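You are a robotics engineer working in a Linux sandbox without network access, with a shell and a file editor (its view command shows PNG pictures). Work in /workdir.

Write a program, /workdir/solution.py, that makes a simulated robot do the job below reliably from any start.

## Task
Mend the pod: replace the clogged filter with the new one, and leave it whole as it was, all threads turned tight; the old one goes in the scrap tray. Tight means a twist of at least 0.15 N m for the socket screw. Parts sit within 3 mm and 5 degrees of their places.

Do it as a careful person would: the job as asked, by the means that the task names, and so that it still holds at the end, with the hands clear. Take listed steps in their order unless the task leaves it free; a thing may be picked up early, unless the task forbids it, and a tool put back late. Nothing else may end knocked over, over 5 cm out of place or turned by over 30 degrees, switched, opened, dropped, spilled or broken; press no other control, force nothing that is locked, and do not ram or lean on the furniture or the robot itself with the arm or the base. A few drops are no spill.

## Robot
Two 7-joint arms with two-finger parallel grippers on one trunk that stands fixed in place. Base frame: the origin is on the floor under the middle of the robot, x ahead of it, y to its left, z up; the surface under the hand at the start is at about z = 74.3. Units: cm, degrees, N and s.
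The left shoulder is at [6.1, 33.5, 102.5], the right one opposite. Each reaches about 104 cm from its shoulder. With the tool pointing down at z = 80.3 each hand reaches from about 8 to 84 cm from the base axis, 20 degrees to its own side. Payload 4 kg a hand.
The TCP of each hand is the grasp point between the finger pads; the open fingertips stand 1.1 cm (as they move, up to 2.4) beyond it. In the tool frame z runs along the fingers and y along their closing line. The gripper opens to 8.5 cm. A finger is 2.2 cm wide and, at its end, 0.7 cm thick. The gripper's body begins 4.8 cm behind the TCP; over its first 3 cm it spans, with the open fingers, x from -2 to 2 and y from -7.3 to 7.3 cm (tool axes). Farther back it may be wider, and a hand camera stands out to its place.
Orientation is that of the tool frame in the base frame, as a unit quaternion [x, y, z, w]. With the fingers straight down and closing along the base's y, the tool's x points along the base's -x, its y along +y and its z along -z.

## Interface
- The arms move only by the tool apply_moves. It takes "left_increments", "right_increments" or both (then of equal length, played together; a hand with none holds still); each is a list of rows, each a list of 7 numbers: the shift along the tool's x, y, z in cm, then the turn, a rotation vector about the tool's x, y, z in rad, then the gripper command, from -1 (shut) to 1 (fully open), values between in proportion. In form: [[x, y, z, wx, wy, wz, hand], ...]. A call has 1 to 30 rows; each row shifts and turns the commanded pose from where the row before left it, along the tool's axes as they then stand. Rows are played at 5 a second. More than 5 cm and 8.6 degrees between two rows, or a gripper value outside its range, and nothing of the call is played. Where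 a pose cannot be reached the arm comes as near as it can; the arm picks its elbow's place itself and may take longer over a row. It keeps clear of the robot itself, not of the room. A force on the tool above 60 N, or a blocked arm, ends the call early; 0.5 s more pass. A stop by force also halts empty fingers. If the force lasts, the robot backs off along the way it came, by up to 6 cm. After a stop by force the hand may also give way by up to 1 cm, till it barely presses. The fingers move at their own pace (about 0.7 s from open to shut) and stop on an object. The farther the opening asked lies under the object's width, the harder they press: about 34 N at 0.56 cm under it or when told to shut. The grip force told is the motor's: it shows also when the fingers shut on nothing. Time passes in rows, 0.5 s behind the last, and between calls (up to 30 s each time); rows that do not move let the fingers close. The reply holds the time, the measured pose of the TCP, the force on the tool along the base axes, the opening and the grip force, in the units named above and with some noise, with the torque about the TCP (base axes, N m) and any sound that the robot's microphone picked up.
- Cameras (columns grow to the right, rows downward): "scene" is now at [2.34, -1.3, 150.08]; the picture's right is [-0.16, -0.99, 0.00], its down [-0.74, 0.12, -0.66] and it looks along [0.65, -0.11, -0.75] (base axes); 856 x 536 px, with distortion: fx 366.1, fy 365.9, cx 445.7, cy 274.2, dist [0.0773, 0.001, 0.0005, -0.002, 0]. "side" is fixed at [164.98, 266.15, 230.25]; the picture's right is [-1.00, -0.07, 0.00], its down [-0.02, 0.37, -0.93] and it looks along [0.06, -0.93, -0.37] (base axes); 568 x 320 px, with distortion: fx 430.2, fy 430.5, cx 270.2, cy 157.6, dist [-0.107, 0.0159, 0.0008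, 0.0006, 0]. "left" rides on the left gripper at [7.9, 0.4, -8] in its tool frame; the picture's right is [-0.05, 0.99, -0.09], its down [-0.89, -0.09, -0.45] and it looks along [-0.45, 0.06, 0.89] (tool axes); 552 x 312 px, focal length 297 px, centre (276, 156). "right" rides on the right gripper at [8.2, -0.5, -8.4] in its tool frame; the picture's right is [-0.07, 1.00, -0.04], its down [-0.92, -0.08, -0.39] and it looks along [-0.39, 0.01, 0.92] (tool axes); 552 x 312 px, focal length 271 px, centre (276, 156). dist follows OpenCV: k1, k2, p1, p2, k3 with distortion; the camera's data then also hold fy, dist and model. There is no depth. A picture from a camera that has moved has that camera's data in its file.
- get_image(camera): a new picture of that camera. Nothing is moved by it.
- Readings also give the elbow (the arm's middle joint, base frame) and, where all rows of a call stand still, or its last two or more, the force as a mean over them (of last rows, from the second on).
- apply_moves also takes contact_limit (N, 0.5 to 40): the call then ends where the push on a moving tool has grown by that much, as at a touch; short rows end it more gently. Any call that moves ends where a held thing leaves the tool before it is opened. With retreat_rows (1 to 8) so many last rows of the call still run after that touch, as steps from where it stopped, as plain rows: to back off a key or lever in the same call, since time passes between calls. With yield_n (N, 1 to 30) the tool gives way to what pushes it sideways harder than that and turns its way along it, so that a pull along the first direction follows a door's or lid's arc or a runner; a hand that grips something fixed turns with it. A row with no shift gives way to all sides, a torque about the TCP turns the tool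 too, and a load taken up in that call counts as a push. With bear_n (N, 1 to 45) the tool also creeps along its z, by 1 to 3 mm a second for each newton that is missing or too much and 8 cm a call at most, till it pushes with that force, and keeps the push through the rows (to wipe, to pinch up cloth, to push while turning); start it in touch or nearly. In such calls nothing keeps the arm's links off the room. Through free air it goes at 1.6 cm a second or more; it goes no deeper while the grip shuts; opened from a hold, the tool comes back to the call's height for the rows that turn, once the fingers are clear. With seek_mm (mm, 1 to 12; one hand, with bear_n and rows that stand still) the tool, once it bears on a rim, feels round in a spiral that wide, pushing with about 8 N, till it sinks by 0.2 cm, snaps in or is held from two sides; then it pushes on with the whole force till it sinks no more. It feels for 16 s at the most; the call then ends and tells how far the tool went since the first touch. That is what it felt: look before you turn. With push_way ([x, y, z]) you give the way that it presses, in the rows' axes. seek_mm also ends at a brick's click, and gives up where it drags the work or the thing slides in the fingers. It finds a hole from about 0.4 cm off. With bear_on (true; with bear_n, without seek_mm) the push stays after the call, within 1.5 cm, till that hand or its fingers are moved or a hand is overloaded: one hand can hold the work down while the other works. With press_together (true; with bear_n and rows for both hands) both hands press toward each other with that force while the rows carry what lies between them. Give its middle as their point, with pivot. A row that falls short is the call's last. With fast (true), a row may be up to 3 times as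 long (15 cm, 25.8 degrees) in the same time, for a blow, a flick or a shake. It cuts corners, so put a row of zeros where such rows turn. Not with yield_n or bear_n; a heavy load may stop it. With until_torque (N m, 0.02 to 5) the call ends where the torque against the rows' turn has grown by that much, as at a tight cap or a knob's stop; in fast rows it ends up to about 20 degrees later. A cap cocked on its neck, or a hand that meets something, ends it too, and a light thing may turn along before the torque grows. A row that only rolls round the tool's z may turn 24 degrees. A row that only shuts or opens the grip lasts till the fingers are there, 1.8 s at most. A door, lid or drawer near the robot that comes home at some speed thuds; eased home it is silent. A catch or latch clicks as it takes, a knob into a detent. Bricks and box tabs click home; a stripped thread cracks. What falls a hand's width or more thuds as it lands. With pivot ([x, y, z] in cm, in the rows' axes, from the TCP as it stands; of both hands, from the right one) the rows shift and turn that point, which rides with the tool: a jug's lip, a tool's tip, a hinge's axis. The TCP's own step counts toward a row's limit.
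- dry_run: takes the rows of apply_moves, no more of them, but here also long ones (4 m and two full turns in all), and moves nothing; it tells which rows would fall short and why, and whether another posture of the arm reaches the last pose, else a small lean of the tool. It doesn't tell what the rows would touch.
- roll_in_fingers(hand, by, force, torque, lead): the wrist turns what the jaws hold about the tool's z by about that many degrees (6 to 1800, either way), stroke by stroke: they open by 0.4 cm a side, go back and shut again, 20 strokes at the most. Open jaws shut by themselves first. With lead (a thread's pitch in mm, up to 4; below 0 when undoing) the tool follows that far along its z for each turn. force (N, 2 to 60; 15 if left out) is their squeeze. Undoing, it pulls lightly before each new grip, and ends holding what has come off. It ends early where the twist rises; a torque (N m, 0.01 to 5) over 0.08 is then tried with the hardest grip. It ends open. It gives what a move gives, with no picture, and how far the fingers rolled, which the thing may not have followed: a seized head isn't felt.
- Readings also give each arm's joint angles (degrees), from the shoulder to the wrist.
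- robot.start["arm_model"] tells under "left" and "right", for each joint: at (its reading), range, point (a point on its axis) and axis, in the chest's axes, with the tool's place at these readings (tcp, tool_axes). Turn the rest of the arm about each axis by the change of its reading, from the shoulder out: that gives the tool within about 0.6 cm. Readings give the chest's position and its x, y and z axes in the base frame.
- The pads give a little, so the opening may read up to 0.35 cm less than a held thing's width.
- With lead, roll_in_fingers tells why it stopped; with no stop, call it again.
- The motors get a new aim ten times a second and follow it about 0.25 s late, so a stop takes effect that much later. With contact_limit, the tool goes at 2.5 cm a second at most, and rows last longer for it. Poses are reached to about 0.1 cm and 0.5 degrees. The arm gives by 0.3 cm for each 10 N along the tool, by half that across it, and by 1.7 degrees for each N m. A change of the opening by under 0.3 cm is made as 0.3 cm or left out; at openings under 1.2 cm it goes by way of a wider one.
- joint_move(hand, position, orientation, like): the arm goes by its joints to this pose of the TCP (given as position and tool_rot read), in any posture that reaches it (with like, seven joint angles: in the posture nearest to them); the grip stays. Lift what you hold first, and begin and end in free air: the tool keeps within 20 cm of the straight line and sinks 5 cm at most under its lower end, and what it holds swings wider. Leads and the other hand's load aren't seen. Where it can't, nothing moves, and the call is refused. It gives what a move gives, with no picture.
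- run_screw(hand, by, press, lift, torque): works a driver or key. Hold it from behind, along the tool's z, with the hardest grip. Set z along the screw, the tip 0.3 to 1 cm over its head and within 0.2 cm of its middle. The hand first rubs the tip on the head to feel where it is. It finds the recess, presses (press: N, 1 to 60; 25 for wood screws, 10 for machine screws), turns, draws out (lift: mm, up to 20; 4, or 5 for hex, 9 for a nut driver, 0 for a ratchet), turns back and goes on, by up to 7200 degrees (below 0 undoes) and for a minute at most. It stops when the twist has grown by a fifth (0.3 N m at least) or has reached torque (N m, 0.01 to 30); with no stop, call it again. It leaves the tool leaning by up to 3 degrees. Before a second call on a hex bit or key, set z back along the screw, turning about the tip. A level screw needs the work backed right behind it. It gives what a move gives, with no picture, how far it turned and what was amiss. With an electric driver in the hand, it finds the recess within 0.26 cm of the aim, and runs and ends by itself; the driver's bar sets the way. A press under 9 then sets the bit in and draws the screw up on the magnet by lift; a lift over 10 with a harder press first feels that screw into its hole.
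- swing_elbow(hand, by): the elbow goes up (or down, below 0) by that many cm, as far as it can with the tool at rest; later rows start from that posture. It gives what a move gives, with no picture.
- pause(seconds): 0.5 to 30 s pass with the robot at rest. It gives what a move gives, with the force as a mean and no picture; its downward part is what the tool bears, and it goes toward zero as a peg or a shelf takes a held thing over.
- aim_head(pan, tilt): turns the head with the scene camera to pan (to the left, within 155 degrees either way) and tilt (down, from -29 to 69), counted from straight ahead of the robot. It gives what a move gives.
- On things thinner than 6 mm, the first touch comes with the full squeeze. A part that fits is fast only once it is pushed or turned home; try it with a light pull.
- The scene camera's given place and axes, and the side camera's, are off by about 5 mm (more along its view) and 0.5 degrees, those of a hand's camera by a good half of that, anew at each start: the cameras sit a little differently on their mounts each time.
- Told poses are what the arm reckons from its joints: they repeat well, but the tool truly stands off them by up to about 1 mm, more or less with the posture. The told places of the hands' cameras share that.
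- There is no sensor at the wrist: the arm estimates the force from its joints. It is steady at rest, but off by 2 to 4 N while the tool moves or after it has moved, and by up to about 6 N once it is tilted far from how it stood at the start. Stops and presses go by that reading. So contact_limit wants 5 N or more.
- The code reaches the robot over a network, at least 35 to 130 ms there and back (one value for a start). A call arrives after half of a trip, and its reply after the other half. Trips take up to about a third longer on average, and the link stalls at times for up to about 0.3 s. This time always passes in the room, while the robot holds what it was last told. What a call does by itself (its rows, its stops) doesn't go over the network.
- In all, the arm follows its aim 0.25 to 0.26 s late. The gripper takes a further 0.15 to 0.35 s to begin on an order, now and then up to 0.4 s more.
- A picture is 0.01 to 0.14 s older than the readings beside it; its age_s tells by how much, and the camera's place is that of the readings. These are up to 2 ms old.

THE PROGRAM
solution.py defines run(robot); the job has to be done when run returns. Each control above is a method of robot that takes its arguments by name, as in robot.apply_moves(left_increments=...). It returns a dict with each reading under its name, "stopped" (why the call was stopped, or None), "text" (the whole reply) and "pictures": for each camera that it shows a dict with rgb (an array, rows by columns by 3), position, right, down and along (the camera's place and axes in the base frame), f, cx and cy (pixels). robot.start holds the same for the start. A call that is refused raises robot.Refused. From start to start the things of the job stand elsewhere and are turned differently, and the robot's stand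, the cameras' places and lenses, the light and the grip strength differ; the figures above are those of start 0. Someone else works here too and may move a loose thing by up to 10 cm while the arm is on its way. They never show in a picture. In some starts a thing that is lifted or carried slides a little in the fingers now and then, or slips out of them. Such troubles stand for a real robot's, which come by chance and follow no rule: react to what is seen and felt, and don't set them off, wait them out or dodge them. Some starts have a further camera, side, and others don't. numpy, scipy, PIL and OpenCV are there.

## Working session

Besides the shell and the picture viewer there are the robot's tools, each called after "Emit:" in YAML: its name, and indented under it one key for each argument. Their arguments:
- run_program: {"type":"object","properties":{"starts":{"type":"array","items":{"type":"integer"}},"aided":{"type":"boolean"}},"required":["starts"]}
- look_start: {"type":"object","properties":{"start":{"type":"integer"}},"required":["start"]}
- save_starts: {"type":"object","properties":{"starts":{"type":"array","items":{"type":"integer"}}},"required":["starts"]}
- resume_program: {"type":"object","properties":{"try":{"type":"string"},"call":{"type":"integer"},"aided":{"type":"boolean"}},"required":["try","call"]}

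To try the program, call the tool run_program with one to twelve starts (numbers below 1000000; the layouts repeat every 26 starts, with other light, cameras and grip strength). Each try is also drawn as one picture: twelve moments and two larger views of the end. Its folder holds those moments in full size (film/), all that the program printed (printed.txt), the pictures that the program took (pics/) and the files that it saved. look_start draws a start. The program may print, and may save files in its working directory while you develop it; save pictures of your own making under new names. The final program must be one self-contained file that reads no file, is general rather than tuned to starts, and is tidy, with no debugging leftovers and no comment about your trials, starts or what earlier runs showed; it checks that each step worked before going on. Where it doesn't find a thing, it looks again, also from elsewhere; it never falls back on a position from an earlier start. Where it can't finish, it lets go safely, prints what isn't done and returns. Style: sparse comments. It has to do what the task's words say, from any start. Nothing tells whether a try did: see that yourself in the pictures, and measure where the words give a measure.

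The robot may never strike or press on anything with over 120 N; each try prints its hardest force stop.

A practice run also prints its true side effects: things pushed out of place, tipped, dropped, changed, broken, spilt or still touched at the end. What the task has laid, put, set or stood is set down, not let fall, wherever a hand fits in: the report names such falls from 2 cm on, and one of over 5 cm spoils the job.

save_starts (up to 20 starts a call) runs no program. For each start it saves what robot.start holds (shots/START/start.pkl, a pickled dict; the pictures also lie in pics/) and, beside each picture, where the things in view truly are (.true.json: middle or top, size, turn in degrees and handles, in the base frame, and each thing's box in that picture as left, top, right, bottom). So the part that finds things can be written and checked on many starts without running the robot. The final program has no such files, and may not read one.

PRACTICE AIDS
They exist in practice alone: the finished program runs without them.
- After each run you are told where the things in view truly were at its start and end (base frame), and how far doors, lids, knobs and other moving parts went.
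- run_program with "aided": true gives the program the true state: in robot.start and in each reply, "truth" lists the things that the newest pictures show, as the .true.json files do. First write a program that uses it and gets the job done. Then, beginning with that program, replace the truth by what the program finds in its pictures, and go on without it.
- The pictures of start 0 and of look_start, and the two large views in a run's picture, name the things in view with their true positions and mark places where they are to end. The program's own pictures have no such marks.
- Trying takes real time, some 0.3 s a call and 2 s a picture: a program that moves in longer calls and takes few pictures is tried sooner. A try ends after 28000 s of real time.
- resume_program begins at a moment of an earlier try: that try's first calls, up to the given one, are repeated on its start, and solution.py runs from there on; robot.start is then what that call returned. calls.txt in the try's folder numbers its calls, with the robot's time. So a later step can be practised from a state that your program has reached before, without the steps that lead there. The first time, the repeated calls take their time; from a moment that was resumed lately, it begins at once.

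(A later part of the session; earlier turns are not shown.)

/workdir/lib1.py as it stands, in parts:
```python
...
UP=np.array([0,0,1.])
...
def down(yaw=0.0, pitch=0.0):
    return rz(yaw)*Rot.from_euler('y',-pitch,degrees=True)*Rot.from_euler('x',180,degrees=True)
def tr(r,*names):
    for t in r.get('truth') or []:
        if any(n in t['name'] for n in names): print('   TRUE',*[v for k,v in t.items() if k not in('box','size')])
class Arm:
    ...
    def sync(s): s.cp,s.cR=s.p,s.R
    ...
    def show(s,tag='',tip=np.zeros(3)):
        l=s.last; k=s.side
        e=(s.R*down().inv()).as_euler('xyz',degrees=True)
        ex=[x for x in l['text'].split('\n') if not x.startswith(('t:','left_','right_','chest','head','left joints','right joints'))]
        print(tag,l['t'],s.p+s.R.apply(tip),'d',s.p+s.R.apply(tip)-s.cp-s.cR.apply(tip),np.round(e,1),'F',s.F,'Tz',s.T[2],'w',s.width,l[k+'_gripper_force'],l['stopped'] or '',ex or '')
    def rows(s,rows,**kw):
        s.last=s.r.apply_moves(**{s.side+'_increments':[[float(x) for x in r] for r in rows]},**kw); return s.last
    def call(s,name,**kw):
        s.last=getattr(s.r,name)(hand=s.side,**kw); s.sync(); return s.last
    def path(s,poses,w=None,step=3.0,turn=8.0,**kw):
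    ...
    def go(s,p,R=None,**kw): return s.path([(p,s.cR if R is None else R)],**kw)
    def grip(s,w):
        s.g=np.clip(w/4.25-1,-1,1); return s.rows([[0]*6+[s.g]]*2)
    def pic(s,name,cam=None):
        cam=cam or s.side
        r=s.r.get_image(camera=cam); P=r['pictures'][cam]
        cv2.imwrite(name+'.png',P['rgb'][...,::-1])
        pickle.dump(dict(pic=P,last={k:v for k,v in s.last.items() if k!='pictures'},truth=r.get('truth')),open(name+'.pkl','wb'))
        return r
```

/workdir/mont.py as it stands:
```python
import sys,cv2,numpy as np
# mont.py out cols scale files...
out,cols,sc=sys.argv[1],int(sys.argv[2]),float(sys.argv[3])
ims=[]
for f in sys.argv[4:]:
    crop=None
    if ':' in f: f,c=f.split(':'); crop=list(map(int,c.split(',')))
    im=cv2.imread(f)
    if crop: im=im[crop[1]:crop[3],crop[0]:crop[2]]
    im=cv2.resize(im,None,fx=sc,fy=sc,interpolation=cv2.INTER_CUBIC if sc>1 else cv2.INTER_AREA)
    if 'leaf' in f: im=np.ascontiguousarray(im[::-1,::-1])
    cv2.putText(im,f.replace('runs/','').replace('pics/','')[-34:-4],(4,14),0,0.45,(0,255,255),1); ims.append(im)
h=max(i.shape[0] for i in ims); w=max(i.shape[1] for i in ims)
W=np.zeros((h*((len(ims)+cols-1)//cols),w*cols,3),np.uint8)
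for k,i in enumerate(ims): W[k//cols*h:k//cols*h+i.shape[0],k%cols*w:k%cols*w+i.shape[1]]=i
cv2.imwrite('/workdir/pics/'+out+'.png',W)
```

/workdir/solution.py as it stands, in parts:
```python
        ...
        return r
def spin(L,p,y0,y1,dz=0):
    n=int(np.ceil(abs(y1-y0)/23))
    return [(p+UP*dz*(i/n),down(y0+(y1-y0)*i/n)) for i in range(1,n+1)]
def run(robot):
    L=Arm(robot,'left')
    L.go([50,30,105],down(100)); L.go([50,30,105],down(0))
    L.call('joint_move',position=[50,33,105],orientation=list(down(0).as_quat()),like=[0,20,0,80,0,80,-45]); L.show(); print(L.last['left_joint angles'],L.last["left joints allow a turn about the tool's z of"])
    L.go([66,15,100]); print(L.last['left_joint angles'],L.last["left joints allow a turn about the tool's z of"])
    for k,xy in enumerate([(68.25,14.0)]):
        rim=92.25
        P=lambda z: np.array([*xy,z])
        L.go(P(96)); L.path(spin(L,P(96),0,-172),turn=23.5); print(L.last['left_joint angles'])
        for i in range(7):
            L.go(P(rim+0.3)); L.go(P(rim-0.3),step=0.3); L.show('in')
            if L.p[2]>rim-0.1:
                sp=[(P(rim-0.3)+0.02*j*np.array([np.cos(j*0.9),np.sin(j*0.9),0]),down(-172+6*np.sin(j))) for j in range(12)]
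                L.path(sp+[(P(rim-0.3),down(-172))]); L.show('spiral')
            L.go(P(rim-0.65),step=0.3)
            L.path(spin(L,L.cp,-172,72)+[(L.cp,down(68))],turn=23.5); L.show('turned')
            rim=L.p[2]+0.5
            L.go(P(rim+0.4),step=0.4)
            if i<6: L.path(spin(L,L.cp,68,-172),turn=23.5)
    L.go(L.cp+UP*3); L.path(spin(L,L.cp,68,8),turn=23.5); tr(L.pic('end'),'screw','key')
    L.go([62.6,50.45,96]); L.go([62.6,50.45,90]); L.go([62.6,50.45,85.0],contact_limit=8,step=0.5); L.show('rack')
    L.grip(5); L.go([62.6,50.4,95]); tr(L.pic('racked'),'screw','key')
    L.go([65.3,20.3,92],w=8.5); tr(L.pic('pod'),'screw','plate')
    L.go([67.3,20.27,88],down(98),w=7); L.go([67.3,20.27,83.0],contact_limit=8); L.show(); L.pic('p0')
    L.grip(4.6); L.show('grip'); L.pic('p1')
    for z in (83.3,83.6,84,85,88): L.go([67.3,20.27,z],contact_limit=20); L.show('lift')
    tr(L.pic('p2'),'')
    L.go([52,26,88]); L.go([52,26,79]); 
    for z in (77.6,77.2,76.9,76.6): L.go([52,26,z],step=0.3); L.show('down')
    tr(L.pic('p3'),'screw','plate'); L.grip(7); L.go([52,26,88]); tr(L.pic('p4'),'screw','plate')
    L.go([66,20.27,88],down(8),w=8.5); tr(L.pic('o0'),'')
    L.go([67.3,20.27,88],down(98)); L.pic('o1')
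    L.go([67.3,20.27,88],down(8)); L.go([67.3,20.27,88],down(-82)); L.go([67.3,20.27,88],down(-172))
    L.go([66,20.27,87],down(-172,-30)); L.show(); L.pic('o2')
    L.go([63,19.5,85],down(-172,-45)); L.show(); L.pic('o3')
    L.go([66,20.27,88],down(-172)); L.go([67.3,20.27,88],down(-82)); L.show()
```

```bash
cd /workdir; python3 - <<'E'
import pickle
for s in range(16):
    d=pickle.load(open(f'shots/{s}/start.pkl','rb'))
    for k in('left','right'):
        print(s,k[0],[round(x) for x in d[k+'_position']],[round(x) for x in d[k+'_joint angles']],[round(x) for x in d[k+'_elbow']],round(d['pictures'][k]['f']),[round(a-b,1) for a,b in zip(d['pictures'][k]['position'],d[k+'_position'])],round(d['pictures'][k]['along'][0],2))
E
```

```text
0 l [44, 12, 108] [14, 19, -21, 79, 7, 84, 145] [19, 30, 142] 297 [np.float64(-8.0), np.float64(0.4), np.float64(8.0)] 0.46
0 r [45, -31, 105] [-49, 35, -87, 91, 35, 88, 140] [21, -52, 137] 271 [np.float64(-8.2), np.float64(-0.5), np.float64(8.4)] 0.39
1 l [44, 32, 111] [127, -42, 73, 86, 42, 104, 133] [24, 55, 134] 326 [np.float64(-7.8), np.float64(-0.5), np.float64(8.5)] 0.39
1 r [45, -8, 112] [21, 22, -18, 67, 7, 92, 142] [21, -28, 142] 330 [np.float64(-7.6), np.float64(0.1), np.float64(8.6)] 0.41
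2 l [48, 26, 106] [-31, 26, -61, 84, 23, 83, 149] [21, 43, 141] 307 [np.float64(-7.6), np.float64(0.5), np.float64(8.4)] 0.43
2 r [44, -14, 106] [0, 20, -39, 83, 13, 81, 141] [20, -34, 142] 297 [np.float64(-7.7), np.float64(0.2), np.float64(8.3)] 0.5
3 l [48, 26, 106] [-6, 17, -22, 85, 6, 79, 164] [18, 35, 143] 289 [np.float64(-8.1), np.float64(0.1), np.float64(8.3)] 0.49
3 r [45, -10, 105] [15, 22, -23, 79, 9, 80, 142] [21, -29, 142] 304 [np.float64(-8.0), np.float64(0.1), np.float64(8.1)] 0.44
4 l [43, 34, 111] [-56, 34, -95, 86, 34, 96, 143] [18, 53, 138] 286 [np.float64(-7.7), np.float64(0.5), np.float64(8.2)] 0.4
4 r [45, -10, 108] [11, 22, -30, 76, 11, 85, 140] [21, -31, 142] 324 [np.float64(-7.9), np.float64(0.4), np.float64(8.2)] 0.4
5 l [41, 22, 110] [-38, 28, -87, 87, 28, 91, 132] [20, 45, 140] 266 [np.float64(-8.1), np.float64(-0.5), np.float64(8.6)] 0.49
5 r [45, -9, 104] [18, 23, -21, 80, 8, 79, 141] [21, -29, 141] 310 [np.float64(-8.0), np.float64(-0.3), np.float64(8.0)] 0.36
6 l [45, 31, 107] [-48, 30, -83, 88, 30, 88, 146] [19, 49, 139] 298 [np.float64(-8.0), np.float64(0.3), np.float64(8.1)] 0.35
6 r [37, -5, 105] [34, 16, -10, 88, 3, 76, 136] [16, -27, 143] 326 [np.float64(-8.5), np.float64(0.3), np.float64(8.6)] 0.49
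7 l [47, 27, 104] [-36, 34, -77, 86, 33, 85, 139] [24, 48, 138] 312 [np.float64(-7.6), np.float64(0.3), np.float64(8.3)] 0.48
7 r [44, -13, 105] [0, 22, -42, 83, 15, 80, 138] [22, -34, 142] 307 [np.float64(-8.4), np.float64(-0.1), np.float64(8.2)] 0.38
8 l [42, 34, 108] [117, -38, 76, 94, 37, 96, 139] [19, 55, 136] 306 [np.float64(-7.6), np.float64(-0.3), np.float64(8.3)] 0.44
8 r [38, -2, 111] [45, 17, 2, 74, 0, 88, 136] [15, -24, 143] 294 [np.float64(-8.3), np.float64(-0.4), np.float64(8.3)] 0.39
9 l [43, 15, 105] [-2, 19, -39, 87, 12, 78, 143] [19, 34, 142] 294 [np.float64(-7.8), np.float64(-0.6), np.float64(8.3)] 0.37
9 r [46, -29, 107] [-42, 32, -79, 86, 31, 88, 143] [21, -48, 139] 308 [np.float64(-8.0), np.float64(0.3), np.float64(8.4)] 0.43
10 l [45, 10, 104] [12, 23, -28, 81, 11, 78, 140] [22, 30, 141] 298 [np.float64(-8.4), np.float64(-0.2), np.float64(8.3)] 0.42
10 r [44, -32, 112] [-50, 24, -78, 82, 23, 93, 154] [16, -46, 141] 321 [np.float64(-7.9), np.float64(-0.4), np.float64(8.1)] 0.45
11 l [50, 38, 103] [35, 29, 66, 88, -27, 80, -147] [24, 22, 139] 266 [np.float64(-7.8), np.float64(0.6), np.float64(8.4)] 0.47
11 r [53, -10, 102] [9, 34, -31, 68, 17, 82, 142] [29, -30, 137] 263 [np.float64(-7.9), np.float64(-0.2), np.float64(8.3)] 0.48
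12 l [46, 29, 102] [-37, 26, -63, 93, 23, 76, 151] [20, 44, 141] 300 [np.float64(-7.9), np.float64(0.4), np.float64(8.0)] 0.4
12 r [50, -21, 103] [-17, 29, -52, 82, 23, 80, 145] [25, -40, 140] 284 [np.float64(-8.0), np.float64(0.3), np.float64(8.0)] 0.41
13 l [41, 35, 113] [115, -35, 75, 87, 34, 100, 144] [17, 54, 137] 269 [np.float64(-8.2), np.float64(0.1), np.float64(8.0)] 0.47
13 r [37, -5, 112] [41, 15, -1, 76, 0, 89, 138] [14, -26, 143] 282 [np.float64(-7.5), np.float64(0.4), np.float64(8.2)] 0.47
14 l [44, 41, 111] [33, 15, 60, 84, -13, 89, -153] [16, 28, 143] 299 [np.float64(-7.6), np.float64(0.5), np.float64(8.0)] 0.44
14 r [37, -4, 107] [37, 16, -8, 82, 2, 82, 135] [16, -26, 143] 301 [np.float64(-8.4), np.float64(0.1), np.float64(8.5)] 0.5
15 l [45, 44, 111] [35, 22, 76, 83, -21, 91, -141] [20, 25, 141] 326 [np.float64(-7.9), np.float64(0.5), np.float64(8.2)] 0.46
15 r [38, -1, 103] [45, 21, 0, 84, 0, 75, 134] [17, -23, 142] 270 [np.float64(-8.0), np.float64(0.1), np.float64(7.9)] 0.41
```

```bash
cd /workdir; cat >> lib1.py <<'E'
    def fk(s,q):
        m=s.model
        p=np.array(m['tcp']); R=Rot.from_matrix(np.array(m['tool_axes']).T)
        for a,b,pt,ax in list(zip(q,m['at'],np.array(m['point']),np.array(m['axis'])))[::-1]:
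            r=Rot.from_rotvec(ax*(a-b),degrees=True); p=pt+r.apply(p-pt); R=r*R
        return p+s.last['chest position'],R
    def posture(s,q):
        s.model=s.r.start['arm_model'][s.side]
        p,R=s.fk(q)
        s.call('joint_move',position=p.tolist(),orientation=R.as_quat().tolist(),like=list(q)); s.show('posture'); s.joints()
    def joints(s): print(s.last[s.side+'_joint angles'],s.last.get(s.side+" joints allow a turn about the tool's z of"))
E
python3 - <<'E'
s=open('solution.py').read()
s=open('lib1.py').read()+s[s.index('def spin'):]
a=s.index("    L.go([50,30,105],down(100))"); b=s.index("    for k,xy")
s=s[:a]+"""    L.posture([0,2,0,90,0,88,0]); L.posture([-20,15,0,85,0,80,20])
    Rr=Arm(robot,'right'); Rr.posture([-25,10,0,85,0,85,0])
    L.go([62.6,50.4,92],down(8),w=5); L.joints()
    L.go([62.6,50.45,85.0],contact_limit=8); L.grip(0); L.go([62.6,50.45,96])
"""+s[b:]
s=s.replace("[(68.25,14.0)]","[(66.46,26.48),(68.25,14.0)]").replace("P(96),0,-172","P(96),8+60*k,-172").replace("-172,72","-112,132").replace("-172","-112").replace("down(68)","down(128)").replace("L.cp,68","L.cp,128").replace("8+60*k","8+120*k")
a=s.index("    L.go([67.3,20.27,88],down(8)); L.go([67.3,20.27,88],down(-82))")
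s=s[:a]+"""    L.go([66,20.27,87],down(150)); L.go([66,20.27,87],down(150,-30)); L.show(); L.pic('o2')
    L.go([66,20.27,86],down(98,-45)); L.show(); L.pic('o3')
    L.go([67.3,20.27,88],down(8)); L.show()
"""
open('solution.py','w').write(s)
E
```

```text
(no output)
```

Emit:
run_program:
  starts: [1]
  aided: true

```text
start 1: the program ran to its end; ended at 290 s after 138 calls; force stops 0; side effects: none; picture: runs/009_start1/film.png
truly, at the start (base frame, cm): new filter middle [59.8, 8.7, 75.5], turned -35.0 degrees; suction plate middle [67.3, 20.3, 81.9], turned -82.0 degrees; socket screw middle [66.4, 26.5, 80.8], turned -82.0 degrees; socket screw middle [68.2, 14.0, 80.8], turned -82.0 degrees; scrap tray top [65.8, -14.7, 74.4], turned -69.0 degrees; tee handle hex key middle [62.6, 50.4, 80.3], turned -82.0 degrees; scrap tray middle [65.8, -14.7, 75.6], turned -69.0 degrees
truly, at the end (base frame, cm): new filter middle [59.8, 8.7, 75.5], turned -35.0 degrees; touch valve middle [67.3, 20.3, 82.5], turned -82.0 degrees; suction plate middle [67.3, 20.3, 81.9], turned -82.0 degrees; socket screw middle [66.4, 26.5, 81.3], turned 158.0 degrees; socket screw middle [68.2, 14.0, 80.8], turned -85.0 degrees; scrap tray top [65.8, -14.7, 74.4], turned -69.0 degrees; tee handle hex key middle [51.3, 39.5, 75.1], turned 117.0 degrees; vacuum pod leaflet middle [98.9, 11.7, 88.3], turned -77.0 degrees; scrap tray middle [65.8, -14.7, 75.6], turned -69.0 degrees
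 the commanded pose is now the measured one ['stops so far: 4', 'stopped in row 25 (left hand): the arm was blocked (hand on something outside); the commanded pose is now the measured one']
down 259.7 [66.8  20.71 83.25] d [0. 0. 0.] [-20.   12.3  94.4] F [ 3.  -0.7 -0.9] Tz -0.08 w 5.85 57.8 stopped in row 26 (left hand): the arm was blocked (hand on something outside); the commanded pose is now the measured one ['stops so far: 5', 'stopped in row 26 (left hand): the arm was blocked (hand on something outside); the commanded pose is now the measured one']
down 265.3 [66.51 20.88 83.54] d [0. 0. 0.] [-25.8  15.3  92.3] F [ 4.5 -0.6 -2.5] Tz -0.23 w 5.88 58.3 stopped in row 25 (left hand): the arm was blocked; the commanded pose is now the measured one ['stops so far: 6', 'stopped in row 25 (left hand): the arm was blocked; the commanded pose is now the measured one']
down 271.1 [62.9  21.83 84.13] d [0. 0. 0.] [-34.1  15.2  89.1] F [-1.8 -0.3  0.3] Tz 0.08 w 4.65 0.1 stopped in row 24 (left hand): the held thing left the tool; the commanded pose is now the measured one ['stops so far: 6', 'stopped in row 24 (left hand): the held thing left the tool; the commanded pose is now the measured one']
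   TRUE suction plate [67.3, 20.3, 81.9] -82.0 0 [80.2, 83.5]
   TRUE socket screw [66.4, 26.5, 81.3] 158.0 0 [80.2, 82.3]
   TRUE socket screw [68.2, 14.0, 80.8] -85.0 0 [79.7, 81.8]
   TRUE suction plate [67.3, 20.3, 81.9] -82.0 0 [80.2, 83.5]
   TRUE socket screw [66.4, 26.5, 81.3] 158.0 0 [80.2, 82.3]
   TRUE socket screw [68.2, 14.0, 80.8] -85.0 0 [79.7, 81.8]
   TRUE new filter [59.8, 8.7, 75.5] -35.0 0 [74.0, 77.0]
   TRUE touch valve [67.3, 20.3, 82.5] -82.0 0 [81.1, 83.9]
   TRUE suction plate [67.3, 20.3, 81.9] -82.0 0 [80.2, 83.5]
   TRUE socket screw [66.4, 26.5, 81.3] 158.0 0 [80.2, 82.3]
   TRUE socket screw [68.2, 14.0, 80.8] -85.0 0 [79.7, 81.8]
   TRUE scrap tray [65.8, -14.7, 74.4] -69.0
   TRUE tee handle hex key [51.3, 39.5, 75.1] 117.0 90 [74.0, 76.2]
   TRUE vacuum pod leaflet [98.9, 11.7, 88.3] -77.0 0 [74.0, 102.5]
   TRUE scrap tray [65.8, -14.7, 75.6] -69.0 0 [74.0, 77.1]
 284.7 [66.19 20.33 86.87] d [ 0.19  0.06 -0.13] [ -0.1  29.7 149.7] F [-0.7  0.6  0.3] Tz -0.03 w 8.53 0.0  ['stops so far: 6']
 286.8 [66.2  20.33 85.93] d [ 0.2   0.06 -0.07] [-0.  45.1 97.8] F [-3.4 -2.2  1. ] Tz 0.46 w 8.53 0.0  ['stops so far: 6']
 290.1 [67.45 20.33 87.89] d [ 0.15  0.06 -0.11] [0.1 0.1 8.1] F [-2.6  0.4 -0.4] Tz 0.06 w 8.53 0.1  ['stops so far: 6']
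```

```bash
cd /workdir; d=$(ls -d runs/* | tail -1); echo $d; sed 's/ w 2.1. 5...//' $d/printed.txt | grep -v '^right_\|^chest\|^in' | head -42; tail -2 $d/calls.txt; cd $d;  python3 ../../mont.py a 3 1.1 pod.png p[0-4].png o[0-3].png
```

```text
runs/009_start1
posture 7.4 [ 38.88  32.84 112.45] d [0. 0. 0.] [0.  0.  0.1] F [-0.7 -0.4  0.3] Tz 0.03 w 8.53 0.1  
[13.0, 1.7, 13.5, 90.4, -0.4, 88.0, 0.4] None
posture 9.6 [ 45.41  47.18 106.65] d [0. 0. 0.] [-0.2  0.2  0.1] F [-2.6 -0.2  1.3] Tz 0.08 w 8.53 0.0  
[-19.4, 15.2, 0.8, 84.8, -0.3, 80.3, 20.2] None
posture 17.6 [ 41.11 -49.19 110.25] d [0. 0. 0.] [ -0.    0.2 -25. ] F [-1.  -0.6 -1. ] Tz 0.19 w 8.53 0.0  
[-23.6, 10.2, 1.6, 84.7, -0.3, 85.3, 0.4] None
[-15.9, 44.0, 2.8, 63.9, -2.1, 71.8, 10.5] [190.0, -210.0]
[-14.4, 55.7, -59.4, 53.5, 45.5, 89.6, 82.5]
turned 38.2 [66.39 26.48 91.89] d [-0.07  0.    0.29] [ -0.1  -0.3 128. ] F [-4.9 -0.8  2.9] Tz 0.02  
spiral 48.5 [66.46 26.46 92.15] d [ 0.   -0.02  0.06] [   0.3   -0.1 -112.2] F [ 0.5 -2.9 -0.6] Tz -0.01  
turned 53.8 [66.42 26.52 91.98] d [-0.04  0.04  0.24] [ -0.1  -0.3 128.2] F [-3.1 -0.4  2.8] Tz 0.07  
turned 66.5 [66.39 26.51 92.06] d [-0.07  0.03  0.23] [ -0.2  -0.2 128.4] F [-3.1 -0.7  3.3] Tz 0.1  
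turned 79.0 [66.32 26.56 92.15] d [-0.14  0.08  0.24] [ -0.4   0.2 128. ] F [-4.3 -0.8  3.9] Tz 0.03  
turned 91.4 [66.43 26.54 92.24] d [-0.03  0.06  0.24] [ -0.   -0.3 128. ] F [-4.2  1.6  5.5] Tz 0.0  
spiral 101.7 [66.47 26.44 92.54] d [ 0.01 -0.04  0.1 ] [   0.3   -0.  -112. ] F [-1.9 -2.3  2.5] Tz -0.09  
turned 107.0 [66.42 26.55 92.32] d [-0.04  0.07  0.23] [ -0.1  -0.2 128.3] F [-2.3 -0.2  6.2] Tz -0.04  
spiral 117.4 [66.45 26.46 92.51] d [-0.01 -0.02 -0.01] [   0.1    0.3 -112.4] F [-1.6 -2.  -0.7] Tz -0.02  
turned 122.8 [66.44 26.53 92.34] d [-0.02  0.05  0.17] [ -0.5  -0.1 127.9] F [-2.3 -0.7  2.5] Tz -0.07  
[5.9, 57.5, -41.5, 37.9, 34.2, 92.0, 82.2]
turned 137.7 [68.18 13.98 91.6 ] d [-0.07 -0.02  0.  ] [  0.    0.5 127.4] F [-1.1 -3.1  0.3] Tz -0.15 w 2.2 58.2  
turned 150.6 [68.29 13.98 91.48] d [ 0.04 -0.02  0.03] [ -0.2   0.3 127.9] F [-0.1 -1.6  4.3] Tz 0.05 w 2.2 57.6  
turned 163.4 [68.32 13.98 91.48] d [ 0.07 -0.02  0.15] [ -0.6   0.4 127.9] F [ 0.1 -1.9  4.8] Tz 0.05  
turned 176.1 [68.27 14.   91.51] d [0.02 0.   0.18] [ -0.5   0.3 127.8] F [ 1.4 -0.9  1.9] Tz 0.04  
turned 189.1 [68.3  14.   91.51] d [0.05 0.   0.15] [ -0.6   0.2 128. ] F [-0.4 -1.4  3.5] Tz 0.04  
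turned 201.8 [68.31 14.04 91.51] d [0.06 0.04 0.15] [ -0.5   0.3 127.7] F [-0.3  0.6  4. ] Tz 0.06  
turned 214.7 [68.3  14.04 91.52] d [0.05 0.04 0.16] [ -0.6   0.1 128. ] F [-2.  -1.1  3.2] Tz -0.01  
   TRUE socket screw [66.4, 26.5, 81.3] 158.0 0 [80.2, 82.3]
   TRUE socket screw [68.2, 14.0, 80.8] -82.0 0 [79.7, 81.8]
   TRUE tee handle hex key [68.7, 14.0, 90.6] -83.0 8 [84.4, 96.7]
rack 226.5 [62.97 50.54 89.52] d [0. 0. 0.] [ 0.2 -0.5  7.3] F [-0.7  1.   1.1] Tz -0.03 stopped in row 4 (left hand): the force on the tool changed by as much as was asked; the commanded pose now lies on the row's line, as far along as the tool got ["stopped in row 4 (left hand): the force on the tool changed by as much as was asked; the commanded pose now lies on the row's line, as far along as the tool got"]
   TRUE socket screw [66.4, 26.5, 81.3] 158.0 0 [80.2, 82.3]
   TRUE socket screw [68.2, 14.0, 80.8] -82.0 0 [79.7, 81.8]
   TRUE tee handle hex key [51.3, 39.5, 75.1] 117.0 90 [74.0, 76.2]
   TRUE suction plate [67.3, 20.2, 81.9] -82.0 0 [80.2, 83.5]
   TRUE socket screw [66.4, 26.5, 81.3] 158.0 0 [80.2, 82.3]
   TRUE socket screw [68.2, 14.0, 80.8] -82.0 0 [79.7, 81.8]
 238.4 [67.25 20.3  82.95] d [-0.05  0.03 -0.05] [ 0.   0.  98.1] F [-2.3 -0.3  0.2] Tz 0.02 w 7.0 0.1  
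grip 240.0 [67.36 20.31 83.06] d [0.06 0.04 0.06] [-0.2  0.  98. ] F [-0.1 -0.3  0.1] Tz 0.03 w 5.2 34.2  
lift 240.9 [67.36 20.31 83.06] d [ 0.06  0.04 -0.24] [-0.2  0.  98. ] F [ 0.9 -0.4 -3.2] Tz 0.03 w 5.2 34.0  
lift 241.7 [67.36 20.31 83.07] d [ 0.06  0.04 -0.53] [-0.1 -0.1 98. ] F [ 2.7 -0.9 -7.5] Tz 0.04 w 5.2 34.3  
lift 242.5 [67.36 20.3  83.1 ] d [ 0.06  0.03 -0.9 ] [-0.1 -0.2 98.1] F [  5.2  -1.7 -13.1] Tz 0.03 w 5.2 34.1  
lift 243.5 [67.35 20.3  83.11] d [ 0.05  0.03 -1.89] [-0.1 -0.6 98.1] F [ 11.1  -3.2 -22.6] Tz -0.02 w 5.2 33.6  
137 286.9 s get_image
138 290.1 s apply_moves
```

View /workdir/pics/a.png

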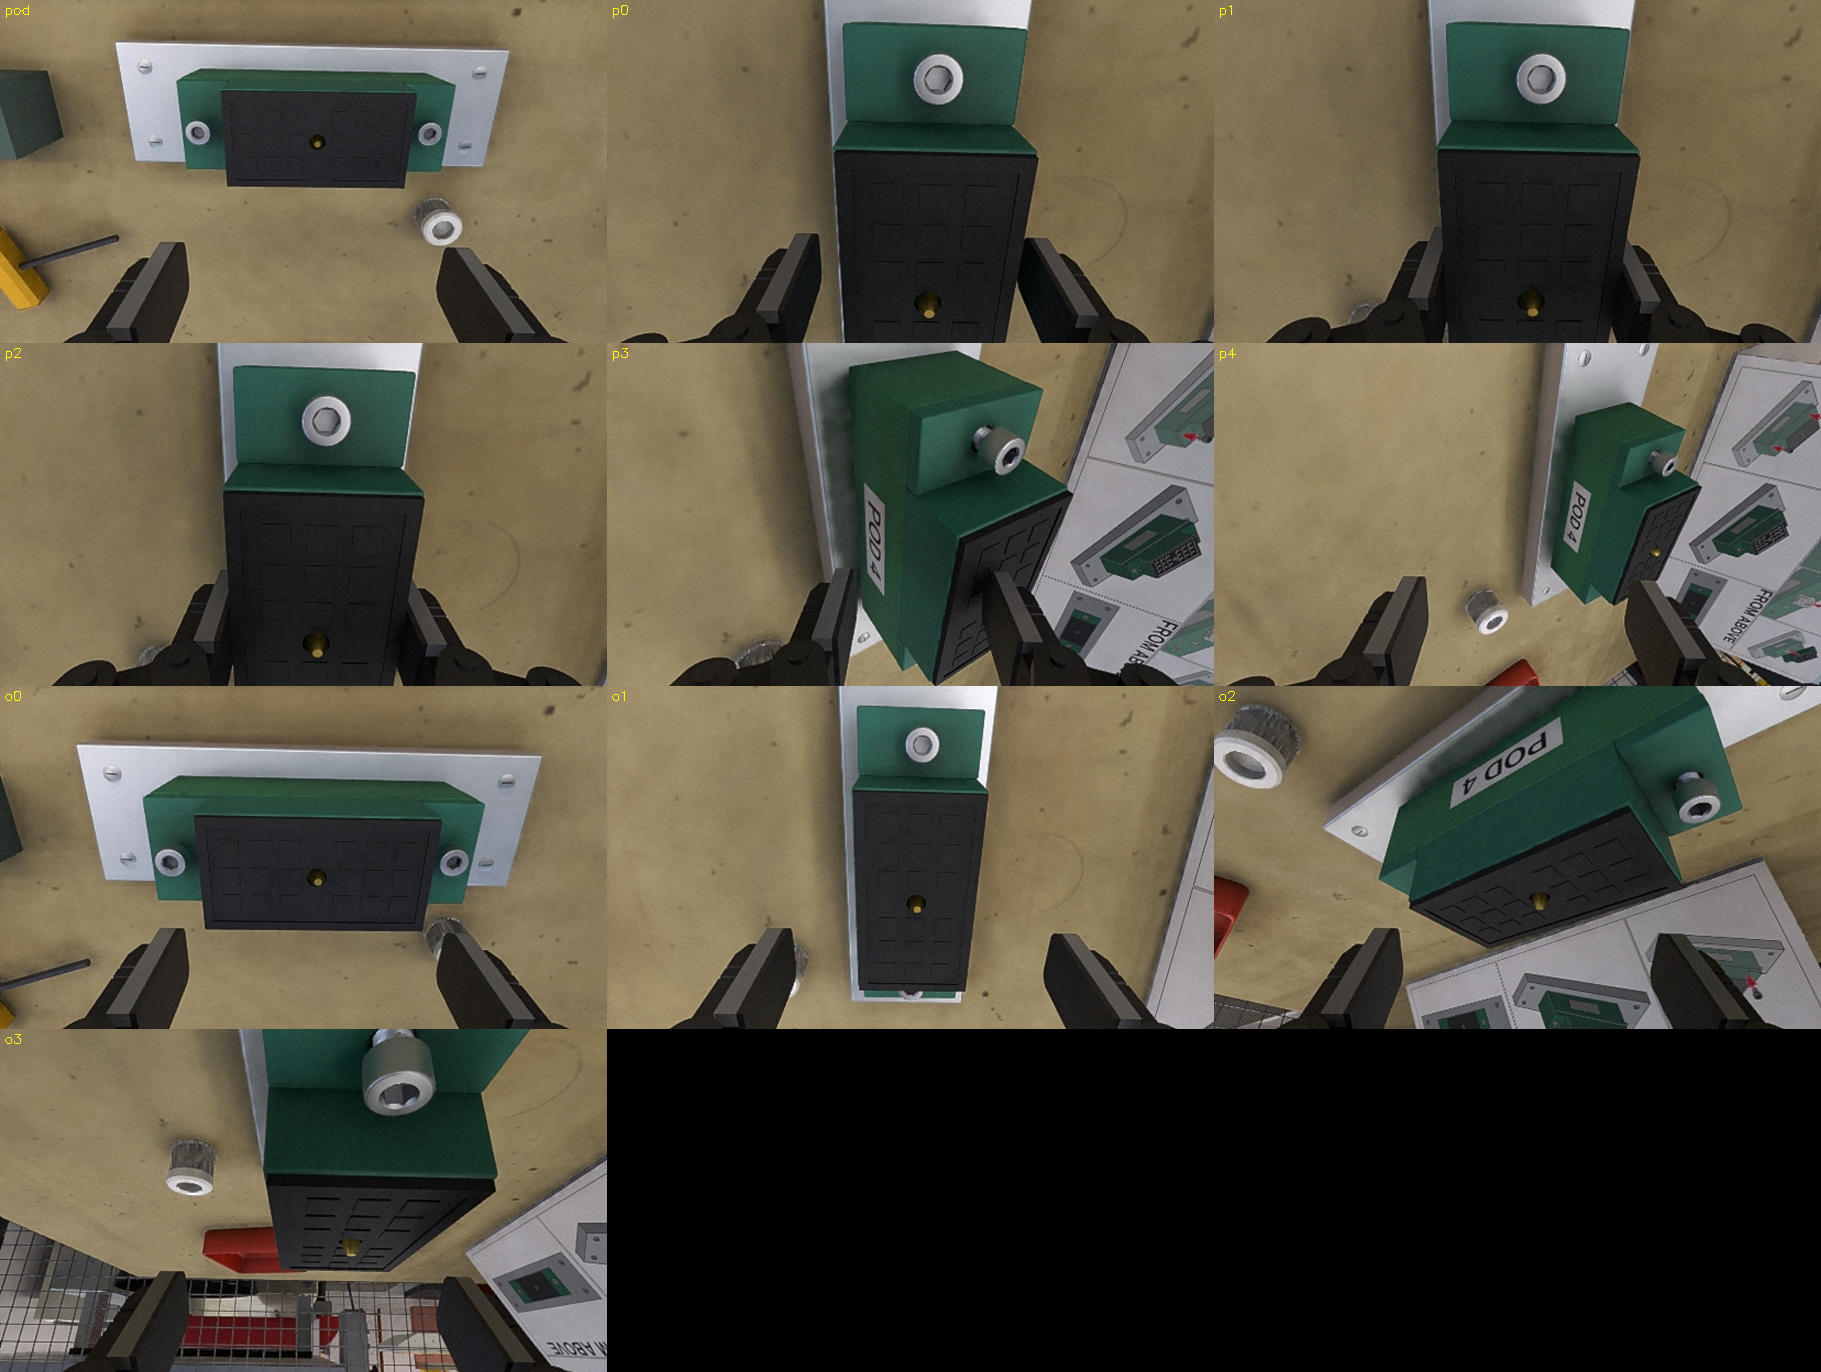

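```bash
cd /workdir; d=runs/009_start1; grep '^in\|^turned' $d/printed.txt | sed -n 12,19p; sed -n 50,62p $d/calls.txt; cd $d; python3 ../../mont.py a 2 1.3 ../004_start1/key3.png end.png; ls film
```

```text
turned 107.0 [66.42 26.55 92.32] d [-0.04  0.07  0.23] [ -0.1  -0.2 128.3] F [-2.3 -0.2  6.2] Tz -0.04 w 2.15 57.7  
in 114.2 [66.47 26.47 92.74] d [ 0.01 -0.01  0.22] [   0.3    0.1 -112. ] F [-1.6 -1.8  3.3] Tz -0.06 w 2.15 57.8  
turned 122.8 [66.44 26.53 92.34] d [-0.02  0.05  0.17] [ -0.5  -0.1 127.9] F [-2.3 -0.7  2.5] Tz -0.07 w 2.15 57.6  
in 132.1 [68.23 14.06 91.93] d [-0.02  0.06 -0.02] [   0.1    0.3 -112.2] F [-2.3 -0.7  0.8] Tz 0.16 w 2.2 58.1  
turned 137.7 [68.18 13.98 91.6 ] d [-0.07 -0.02  0.  ] [  0.    0.5 127.4] F [-1.1 -3.1  0.3] Tz -0.15 w 2.2 58.2  
in 145.1 [68.24 14.07 91.74] d [-0.01  0.07 -0.06] [   0.1    0.2 -112.3] F [-2.3 -2.1  0.9] Tz 0.02 w 2.2 57.2  
turned 150.6 [68.29 13.98 91.48] d [ 0.04 -0.02  0.03] [ -0.2   0.3 127.9] F [-0.1 -1.6  4.3] Tz 0.05 w 2.2 57.6  
in 157.8 [68.2  14.07 91.64] d [-0.05  0.07 -0.04] [   0.1    0.2 -112.2] F [-1.5 -0.6  0.5] Tz 0.03 w 2.2 57.1  
50 117.4 s apply_moves
51 118.4 s apply_moves
52 122.8 s apply_moves
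53 124.0 s apply_moves
54 125.6 s apply_moves
55 130.1 s apply_moves
56 131.1 s apply_moves
57 132.1 s apply_moves
58 133.1 s apply_moves
59 137.7 s apply_moves
60 138.9 s apply_moves
61 143.3 s apply_moves
62 144.1 s apply_moves
00_0s.png
01_23s.png
02_39s.png
03_59s.png
04_79s.png
05_97s.png
06_123s.png
07_145s.png
08_176s.png
09_215s.png
10_254s.png
11_290s.png
```

View /workdir/pics/a.png

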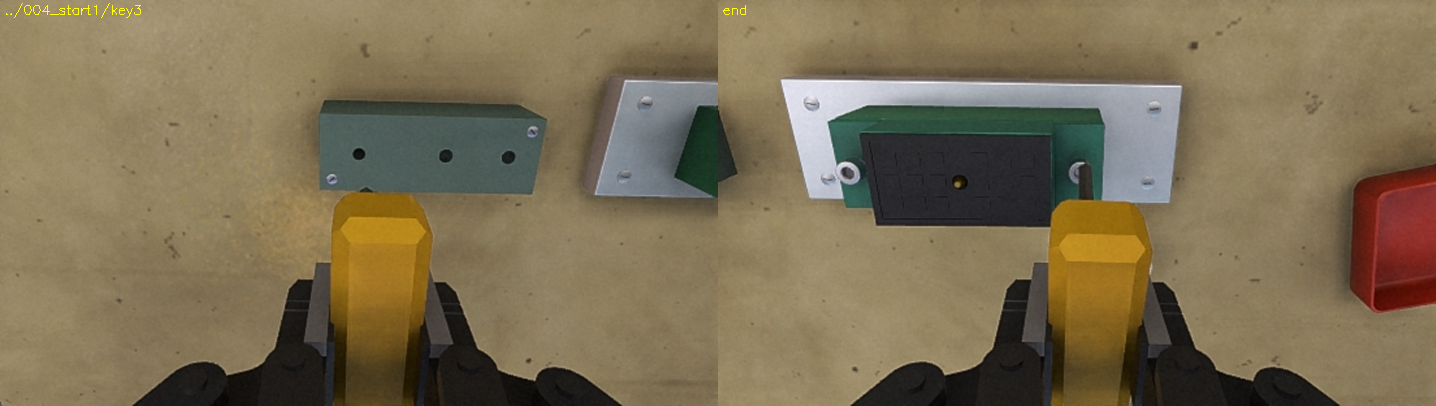

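```bash
cd /workdir; sed -i "s/'right joints'))\]/'right joints','stop'))]/; s/l\['stopped'\] or ''/(l['stopped'] or '')[:70]/" lib1.py; cat lib1.py > solution.py; cat >> solution.py <<'E'
def spin(L,p,y0,y1,dz=0):
    n=int(np.ceil(abs(y1-y0)/23))
    return [(p+UP*dz*(i/n),down(y0+(y1-y0)*i/n)) for i in range(1,n+1)]
def tilt(r,n): return [t['tilt'] for t in r['truth'] if n in t['name']][0]
def run(robot):
    L=Arm(robot,'left')
    xy=(68.25,14.0); rim=92.3
    P=lambda z: np.array([*xy,z])
    L.go(L.cp+UP*3); L.show(); tr(L.pic('a0'),'key')
    L.go(P(96)); L.show(); r=L.pic('a1'); tr(r,'key')
    L.path(spin(L,P(96),128,-112),turn=23.5); L.show(); r=L.pic('a2'); tr(r,'key')
    if tilt(r,'key')>2: return
    for i in range(7):
        L.go(P(rim+0.3)); L.go(P(rim-0.3),step=0.3)
        if L.p[2]>rim-0.1:
            sp=[(P(rim-0.3)+0.02*j*np.array([np.cos(j*0.9),np.sin(j*0.9),0]),down(-112+6*np.sin(j))) for j in range(12)]
            L.path(sp+[(P(rim-0.3),down(-112))])
        L.go(P(rim-0.65),step=0.3)
        L.path(spin(L,L.cp,-112,132)+[(L.cp,down(128))],turn=23.5); L.show('turned')
        rim=L.p[2]+0.5
        L.go(P(rim+0.4),step=0.4)
        if i<6: L.path(spin(L,L.cp,128,-112),turn=23.5)
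    L.go(L.cp+UP*3); L.path(spin(L,L.cp,128,8),turn=23.5)
    L.go([62.6,50.45,96]); L.go([62.6,50.45,90]); r=L.pic('a3'); tr(r,'key','screw')
    if tilt(r,'key')>2: return
    L.go([62.6,50.45,85.0],contact_limit=8,step=0.5); L.show('rack')
    if L.p[2]>85.5: return
    L.grip(5); L.go([62.6,50.4,95]); tr(L.pic('racked'),'key')
    L.go([65.3,20.3,92],w=8.5)
E
```

```text
(no output)
```

Emit:
resume_program:
  try: "009_start1"
  call: 53
  aided: true

```text
start 1: the program ran to its end; ended at 226 s after 53 calls; force stops 0; side effects: pod key is still touched; picture: runs/010_start1/film.png
truly, at the start (base frame, cm): new filter middle [59.8, 8.7, 75.5], turned -35.0 degrees; suction plate middle [67.3, 20.3, 81.9], turned -82.0 degrees; socket screw middle [66.4, 26.5, 80.8], turned -82.0 degrees; socket screw middle [68.2, 14.0, 80.8], turned -82.0 degrees; scrap tray top [65.8, -14.7, 74.4], turned -69.0 degrees; tee handle hex key middle [62.6, 50.4, 80.3], turned -82.0 degrees; scrap tray middle [65.8, -14.7, 75.6], turned -69.0 degrees
truly, at the end (base frame, cm): new filter middle [59.8, 8.7, 75.5], turned -35.0 degrees; suction plate middle [67.3, 20.3, 81.9], turned -82.0 degrees; socket screw middle [66.4, 26.5, 81.3], turned 158.0 degrees; socket screw middle [68.2, 14.0, 81.3], turned 158.0 degrees; scrap tray top [65.8, -14.7, 74.4], turned -69.0 degrees; tee handle hex key middle [62.7, 50.5, 84.7], turned -82.0 degrees
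 124.8 [66.44 26.57 96.33] d [-0.02  0.06  0.04] [ -0.5  -0.1 127.8] F [-0.7  0.6  0. ] Tz -0.05 w 2.15 57.8  
   TRUE tee handle hex key [66.5, 26.5, 91.5] 38.0 0 [85.8, 97.2]
 126.5 [68.22 14.04 96.06] d [-0.03  0.04  0.06] [ -0.5  -0.1 127.7] F [-1.7 -0.3  0.5] Tz -0.01 w 2.15 58.0  
   TRUE tee handle hex key [68.2, 14.0, 91.2] 38.0 0 [85.5, 97.0]
 131.1 [68.23 14.02 95.97] d [-0.02  0.02 -0.03] [   0.    -0.2 -111.9] F [-3.1 -0.8  0.9] Tz 0.02 w 2.15 57.5  
   TRUE tee handle hex key [68.2, 14.1, 91.2] 158.0 0 [85.5, 96.9]
turned 138.8 [68.21 14.09 91.91] d [-0.04  0.09  0.26] [  0.1   0.  128.6] F [-3.3  2.3  2.8] Tz 0.07 w 2.15 58.0  
turned 151.6 [68.25 14.08 91.99] d [0.   0.08 0.23] [  0.3  -0.1 128.6] F [-4.2  0.5  5.2] Tz 0.04 w 2.15 57.6  
turned 164.5 [68.23 14.07 92.08] d [-0.02  0.07  0.24] [  0.2  -0.2 128.4] F [-2.8  0.   3.4] Tz -0.11 w 2.15 57.7  
turned 177.4 [68.23 14.07 92.17] d [-0.02  0.07  0.24] [  0.1  -0.2 128.2] F [-4.6  2.7  2.2] Tz 0.02 w 2.15 57.2  
turned 190.2 [68.25 14.09 92.24] d [0.   0.09 0.22] [  0.2  -0.2 128.4] F [-2.9  0.9  3.4] Tz -0.04 w 2.15 57.8  
turned 203.1 [68.25 14.06 92.32] d [0.   0.06 0.23] [  0.3  -0.  128.3] F [-2.2  0.   4.9] Tz -0.06 w 2.15 58.3  
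turned 215.9 [68.23 14.01 92.34] d [-0.02  0.01  0.17] [  0.1  -0.1 128.2] F [-3.7  2.   1.6] Tz -0.08 w 2.15 57.7  
   TRUE socket screw [66.4, 26.5, 81.3] 158.0 0 [80.2, 82.3]
   TRUE socket screw [68.2, 14.0, 81.3] 158.0 0 [80.2, 82.3]
   TRUE tee handle hex key [62.7, 50.5, 85.0] -82.0 0 [79.3, 90.7]
rack 225.8 [62.84 50.52 89.54] d [0. 0. 0.] [-0.  -0.1  7.7] F [-1.3 -1.   1. ] Tz -0.05 w 2.15 57.8 stopped in row 3 (left hand): the force on the tool changed by as much
```

```bash
cd /workdir; tail -1 runs/010_start1/calls.txt; cat lib1.py > solution.py; cat >> solution.py <<'E'
def run(robot):
    L=Arm(robot,'left')
    L.rows([[0]*6+[-1]]*2,bear_n=8,seek_mm=4); L.sync(); L.show('seek'); print(L.last['stopped'])
    L.go([*L.p[:2],85.0],contact_limit=10,step=0.5); L.show('rack')
    if L.p[2]>85.5: return
    L.grip(5); L.go([62.6,50.4,95]); tr(L.pic('racked'),'key')
    L.go([65.3,20.3,92],w=8.5); L.pic('pod')
    L.go([67.3,20.27,88],down(98),w=7); L.go([67.3,20.27,83.0],contact_limit=8); L.show()
    L.grip(4.6); L.show('grip'); L.pic('p1')
    for z in (83.5,84,85,88):
        L.go([67.3,20.27,z],contact_limit=20); L.show('lift')
        if L.last['stopped']: return
    tr(L.pic('p2'),'plate','screw','filter','valve')
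    L.go([52,26,88]); L.go([52,26,79]); 
    for z in (77.6,77.2,76.9,76.6): L.go([52,26,z],step=0.3); L.show('down')
    tr(L.pic('p3'),'screw','plate'); L.grip(7); L.go([52,26,88]); tr(L.pic('p4'),'screw','plate')
    L.go([66,20.27,87],down(8),w=8.5); print([t for t in L.pic('o0')['truth'] if 'filter' in t['name']])
    L.go([67.3,20.27,87],down(98)); L.pic('o1')
    L.go([67.3,20.27,87],down(98,-45)); L.pic('o2')
    L.go([67.3,20.27,88],down(8)); L.show()
E
```

```text
106 225.8 s apply_moves
```

Emit:
resume_program:
  try: "010_start1"
  call: 106
  aided: true

```text
start 1: the program ran to its end; ended at 277 s after 33 calls; force stops 0; side effects: none; picture: runs/011_start1/film.png
truly, at the start (base frame, cm): new filter middle [59.8, 8.7, 75.5], turned -35.0 degrees; suction plate middle [67.3, 20.3, 81.9], turned -82.0 degrees; socket screw middle [66.4, 26.5, 80.8], turned -82.0 degrees; socket screw middle [68.2, 14.0, 80.8], turned -82.0 degrees; scrap tray top [65.8, -14.7, 74.4], turned -69.0 degrees; tee handle hex key middle [62.6, 50.4, 80.3], turned -82.0 degrees; scrap tray middle [65.8, -14.7, 75.6], turned -69.0 degrees
truly, at the end (base frame, cm): new filter middle [59.8, 8.7, 75.5], turned -35.0 degrees; touch valve middle [67.3, 20.3, 82.5], turned -82.0 degrees; suction plate middle [52.2, 26.0, 75.7], turned -82.0 degrees; socket screw middle [51.2, 32.2, 75.1], turned 158.0 degrees; socket screw middle [53.0, 19.7, 75.1], turned 158.0 degrees; clogged filter middle [67.3, 20.3, 80.1], turned -82.0 degrees; scrap tray top [65.8, -14.7, 74.4], turned -69.0 degrees; tee handle hex key middle [62.6, 50.3, 80.3], turned -82.0 degrees; vacuum pod leaflet middle [98.9, 11.7, 88.3], turned -77.0 degrees; scrap tray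 middle [65.8, -14.7, 75.6], turned -69.0 degrees
row 2 (left hand): it sank and bears again, or is held from ['the left tool went since the first touch: [-0.26, -0.25, -4.4]']
stopped in row 2 (left hand): it sank and bears again, or is held from two sides; the commanded pose is now the measured one
rack 236.9 [62.59 50.27 85.15] d [0.01 0.02 0.15] [ 0.6 -0.8  7.7] F [-2.   0.6  1.3] Tz -0.11 w 2.15 58.0  
   TRUE tee handle hex key [62.6, 50.3, 80.3] -82.0 0 [74.6, 86.0]
 248.3 [67.33 20.24 83.13] d [ 0.03 -0.03  0.13] [-0.2  0.1 98.2] F [-1.7 -0.7  1. ] Tz 0.08 w 7.0 0.1  
grip 249.8 [67.34 20.24 83.17] d [ 0.04 -0.03  0.17] [-0.2  0.1 98.1] F [-1.2 -0.8  0.9] Tz 0.05 w 5.2 33.9  
lift 250.7 [67.34 20.28 83.5 ] d [0.04 0.01 0.  ] [-0.2  0.1 98.1] F [-0.4 -1.3 -1.6] Tz -0.02 w 5.2 33.7  
lift 251.5 [67.38 20.26 84.09] d [ 0.08 -0.01  0.09] [-0.2  0.1 98.2] F [-1.2 -1.5 -2. ] Tz 0.02 w 5.2 34.7  
lift 252.5 [67.32 20.28 85.17] d [0.02 0.01 0.17] [-0.2  0.1 98.2] F [-1.6 -1.1 -2.6] Tz -0.14 w 5.2 34.2  
lift 254.3 [67.39 20.28 88.11] d [0.09 0.01 0.11] [-0.2  0.1 98.2] F [-0.5  1.2 -1.7] Tz -0.18 w 5.2 33.7  
   TRUE new filter [59.8, 8.7, 75.5] -35.0 0 [74.0, 77.0]
   TRUE suction plate [67.3, 20.3, 86.8] -82.0 0 [85.2, 88.5]
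   TRUE socket screw [66.5, 26.5, 85.7] 158.0 0 [84.7, 86.8]
   TRUE socket screw [68.3, 14.0, 85.7] 158.0 0 [84.7, 86.8]
down 258.9 [52.06 25.95 77.63] d [ 0.06 -0.05  0.03] [-0.2  0.1 98.1] F [-2.  -0.3 -1.9] Tz -0.14 w 5.2 33.9  
down 259.9 [52.12 25.94 77.25] d [ 0.12 -0.06  0.05] [-0.2  0.1 98.1] F [-1.7 -0.3 -1.4] Tz -0.1 w 5.2 34.3  
down 260.7 [52.08 25.97 76.97] d [ 0.08 -0.03  0.07] [-0.2  0.1 98.1] F [-1.4  0.4 -1.2] Tz 0.02 w 5.2 34.1  
down 261.7 [52.18 25.89 76.92] d [ 0.18 -0.11  0.32] [-0.3  0.2 98.1] F [-1.8 -0.3  6.3] Tz -0.05 w 5.2 34.0  
   TRUE suction plate [52.1, 26.0, 75.7] -82.0 0 [74.0, 77.3]
   TRUE socket screw [51.2, 32.2, 75.1] 158.0 0 [74.0, 76.1]
   TRUE socket screw [53.0, 19.7, 75.1] 158.0 0 [74.0, 76.1]
   TRUE suction plate [52.2, 26.0, 75.7] -82.0 0 [74.0, 77.3]
   TRUE socket screw [51.2, 32.2, 75.1] 158.0 0 [74.0, 76.1]
   TRUE socket screw [53.0, 19.7, 75.1] 158.0 0 [74.0, 76.1]
[{'name': 'new filter', 'centre': [59.8, 8.7, 75.5], 'size': [3.0, 3.0, 3.0], 'yaw': -35.0, 'tilt': 0, 'foot_top_z': [74.0, 77.0]}, {'name': 'clogged filter', 'centre': [67.3, 20.3, 80.1], 'size': [3.0, 3.0, 3.0], 'yaw': -82.0, 'tilt': 0, 'foot_top_z': [78.6, 81.6]}]
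 276.6 [67.39 20.31 88.23] d [0.09 0.04 0.23] [-0.1 -0.1  8.3] F [-1.4 -0.9 -0.9] Tz 0.15 w 8.53 0.2
```

```bash
cd /workdir; d=$(ls -d runs/* | tail -1); head -12 $d/printed.txt; tail -1 $d/calls.txt; cd $d; rm ../../pics/a.png; python3 ../../mont.py a 2 1.5 p[234].png o[012].png
```

```text
seek 236.1 [62.58 50.25 85.15] d [0. 0. 0.] [ 0.6 -1.   7.7] F [-1.8  0.2 -0.2] Tz -0.1 w 2.15 57.8 stopped in row 2 (left hand): it sank and bears again, or is held from ['the left tool went since the first touch: [-0.26, -0.25, -4.4]']
stopped in row 2 (left hand): it sank and bears again, or is held from two sides; the commanded pose is now the measured one
rack 236.9 [62.59 50.27 85.15] d [0.01 0.02 0.15] [ 0.6 -0.8  7.7] F [-2.   0.6  1.3] Tz -0.11 w 2.15 58.0  
   TRUE tee handle hex key [62.6, 50.3, 80.3] -82.0 0 [74.6, 86.0]
 248.3 [67.33 20.24 83.13] d [ 0.03 -0.03  0.13] [-0.2  0.1 98.2] F [-1.7 -0.7  1. ] Tz 0.08 w 7.0 0.1  
grip 249.8 [67.34 20.24 83.17] d [ 0.04 -0.03  0.17] [-0.2  0.1 98.1] F [-1.2 -0.8  0.9] Tz 0.05 w 5.2 33.9  
lift 250.7 [67.34 20.28 83.5 ] d [0.04 0.01 0.  ] [-0.2  0.1 98.1] F [-0.4 -1.3 -1.6] Tz -0.02 w 5.2 33.7  
lift 251.5 [67.38 20.26 84.09] d [ 0.08 -0.01  0.09] [-0.2  0.1 98.2] F [-1.2 -1.5 -2. ] Tz 0.02 w 5.2 34.7  
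lift 252.5 [67.32 20.28 85.17] d [0.02 0.01 0.17] [-0.2  0.1 98.2] F [-1.6 -1.1 -2.6] Tz -0.14 w 5.2 34.2  
lift 254.3 [67.39 20.28 88.11] d [0.09 0.01 0.11] [-0.2  0.1 98.2] F [-0.5  1.2 -1.7] Tz -0.18 w 5.2 33.7  
   TRUE new filter [59.8, 8.7, 75.5] -35.0 0 [74.0, 77.0]
   TRUE suction plate [67.3, 20.3, 86.8] -82.0 0 [85.2, 88.5]
139 276.6 s apply_moves
```

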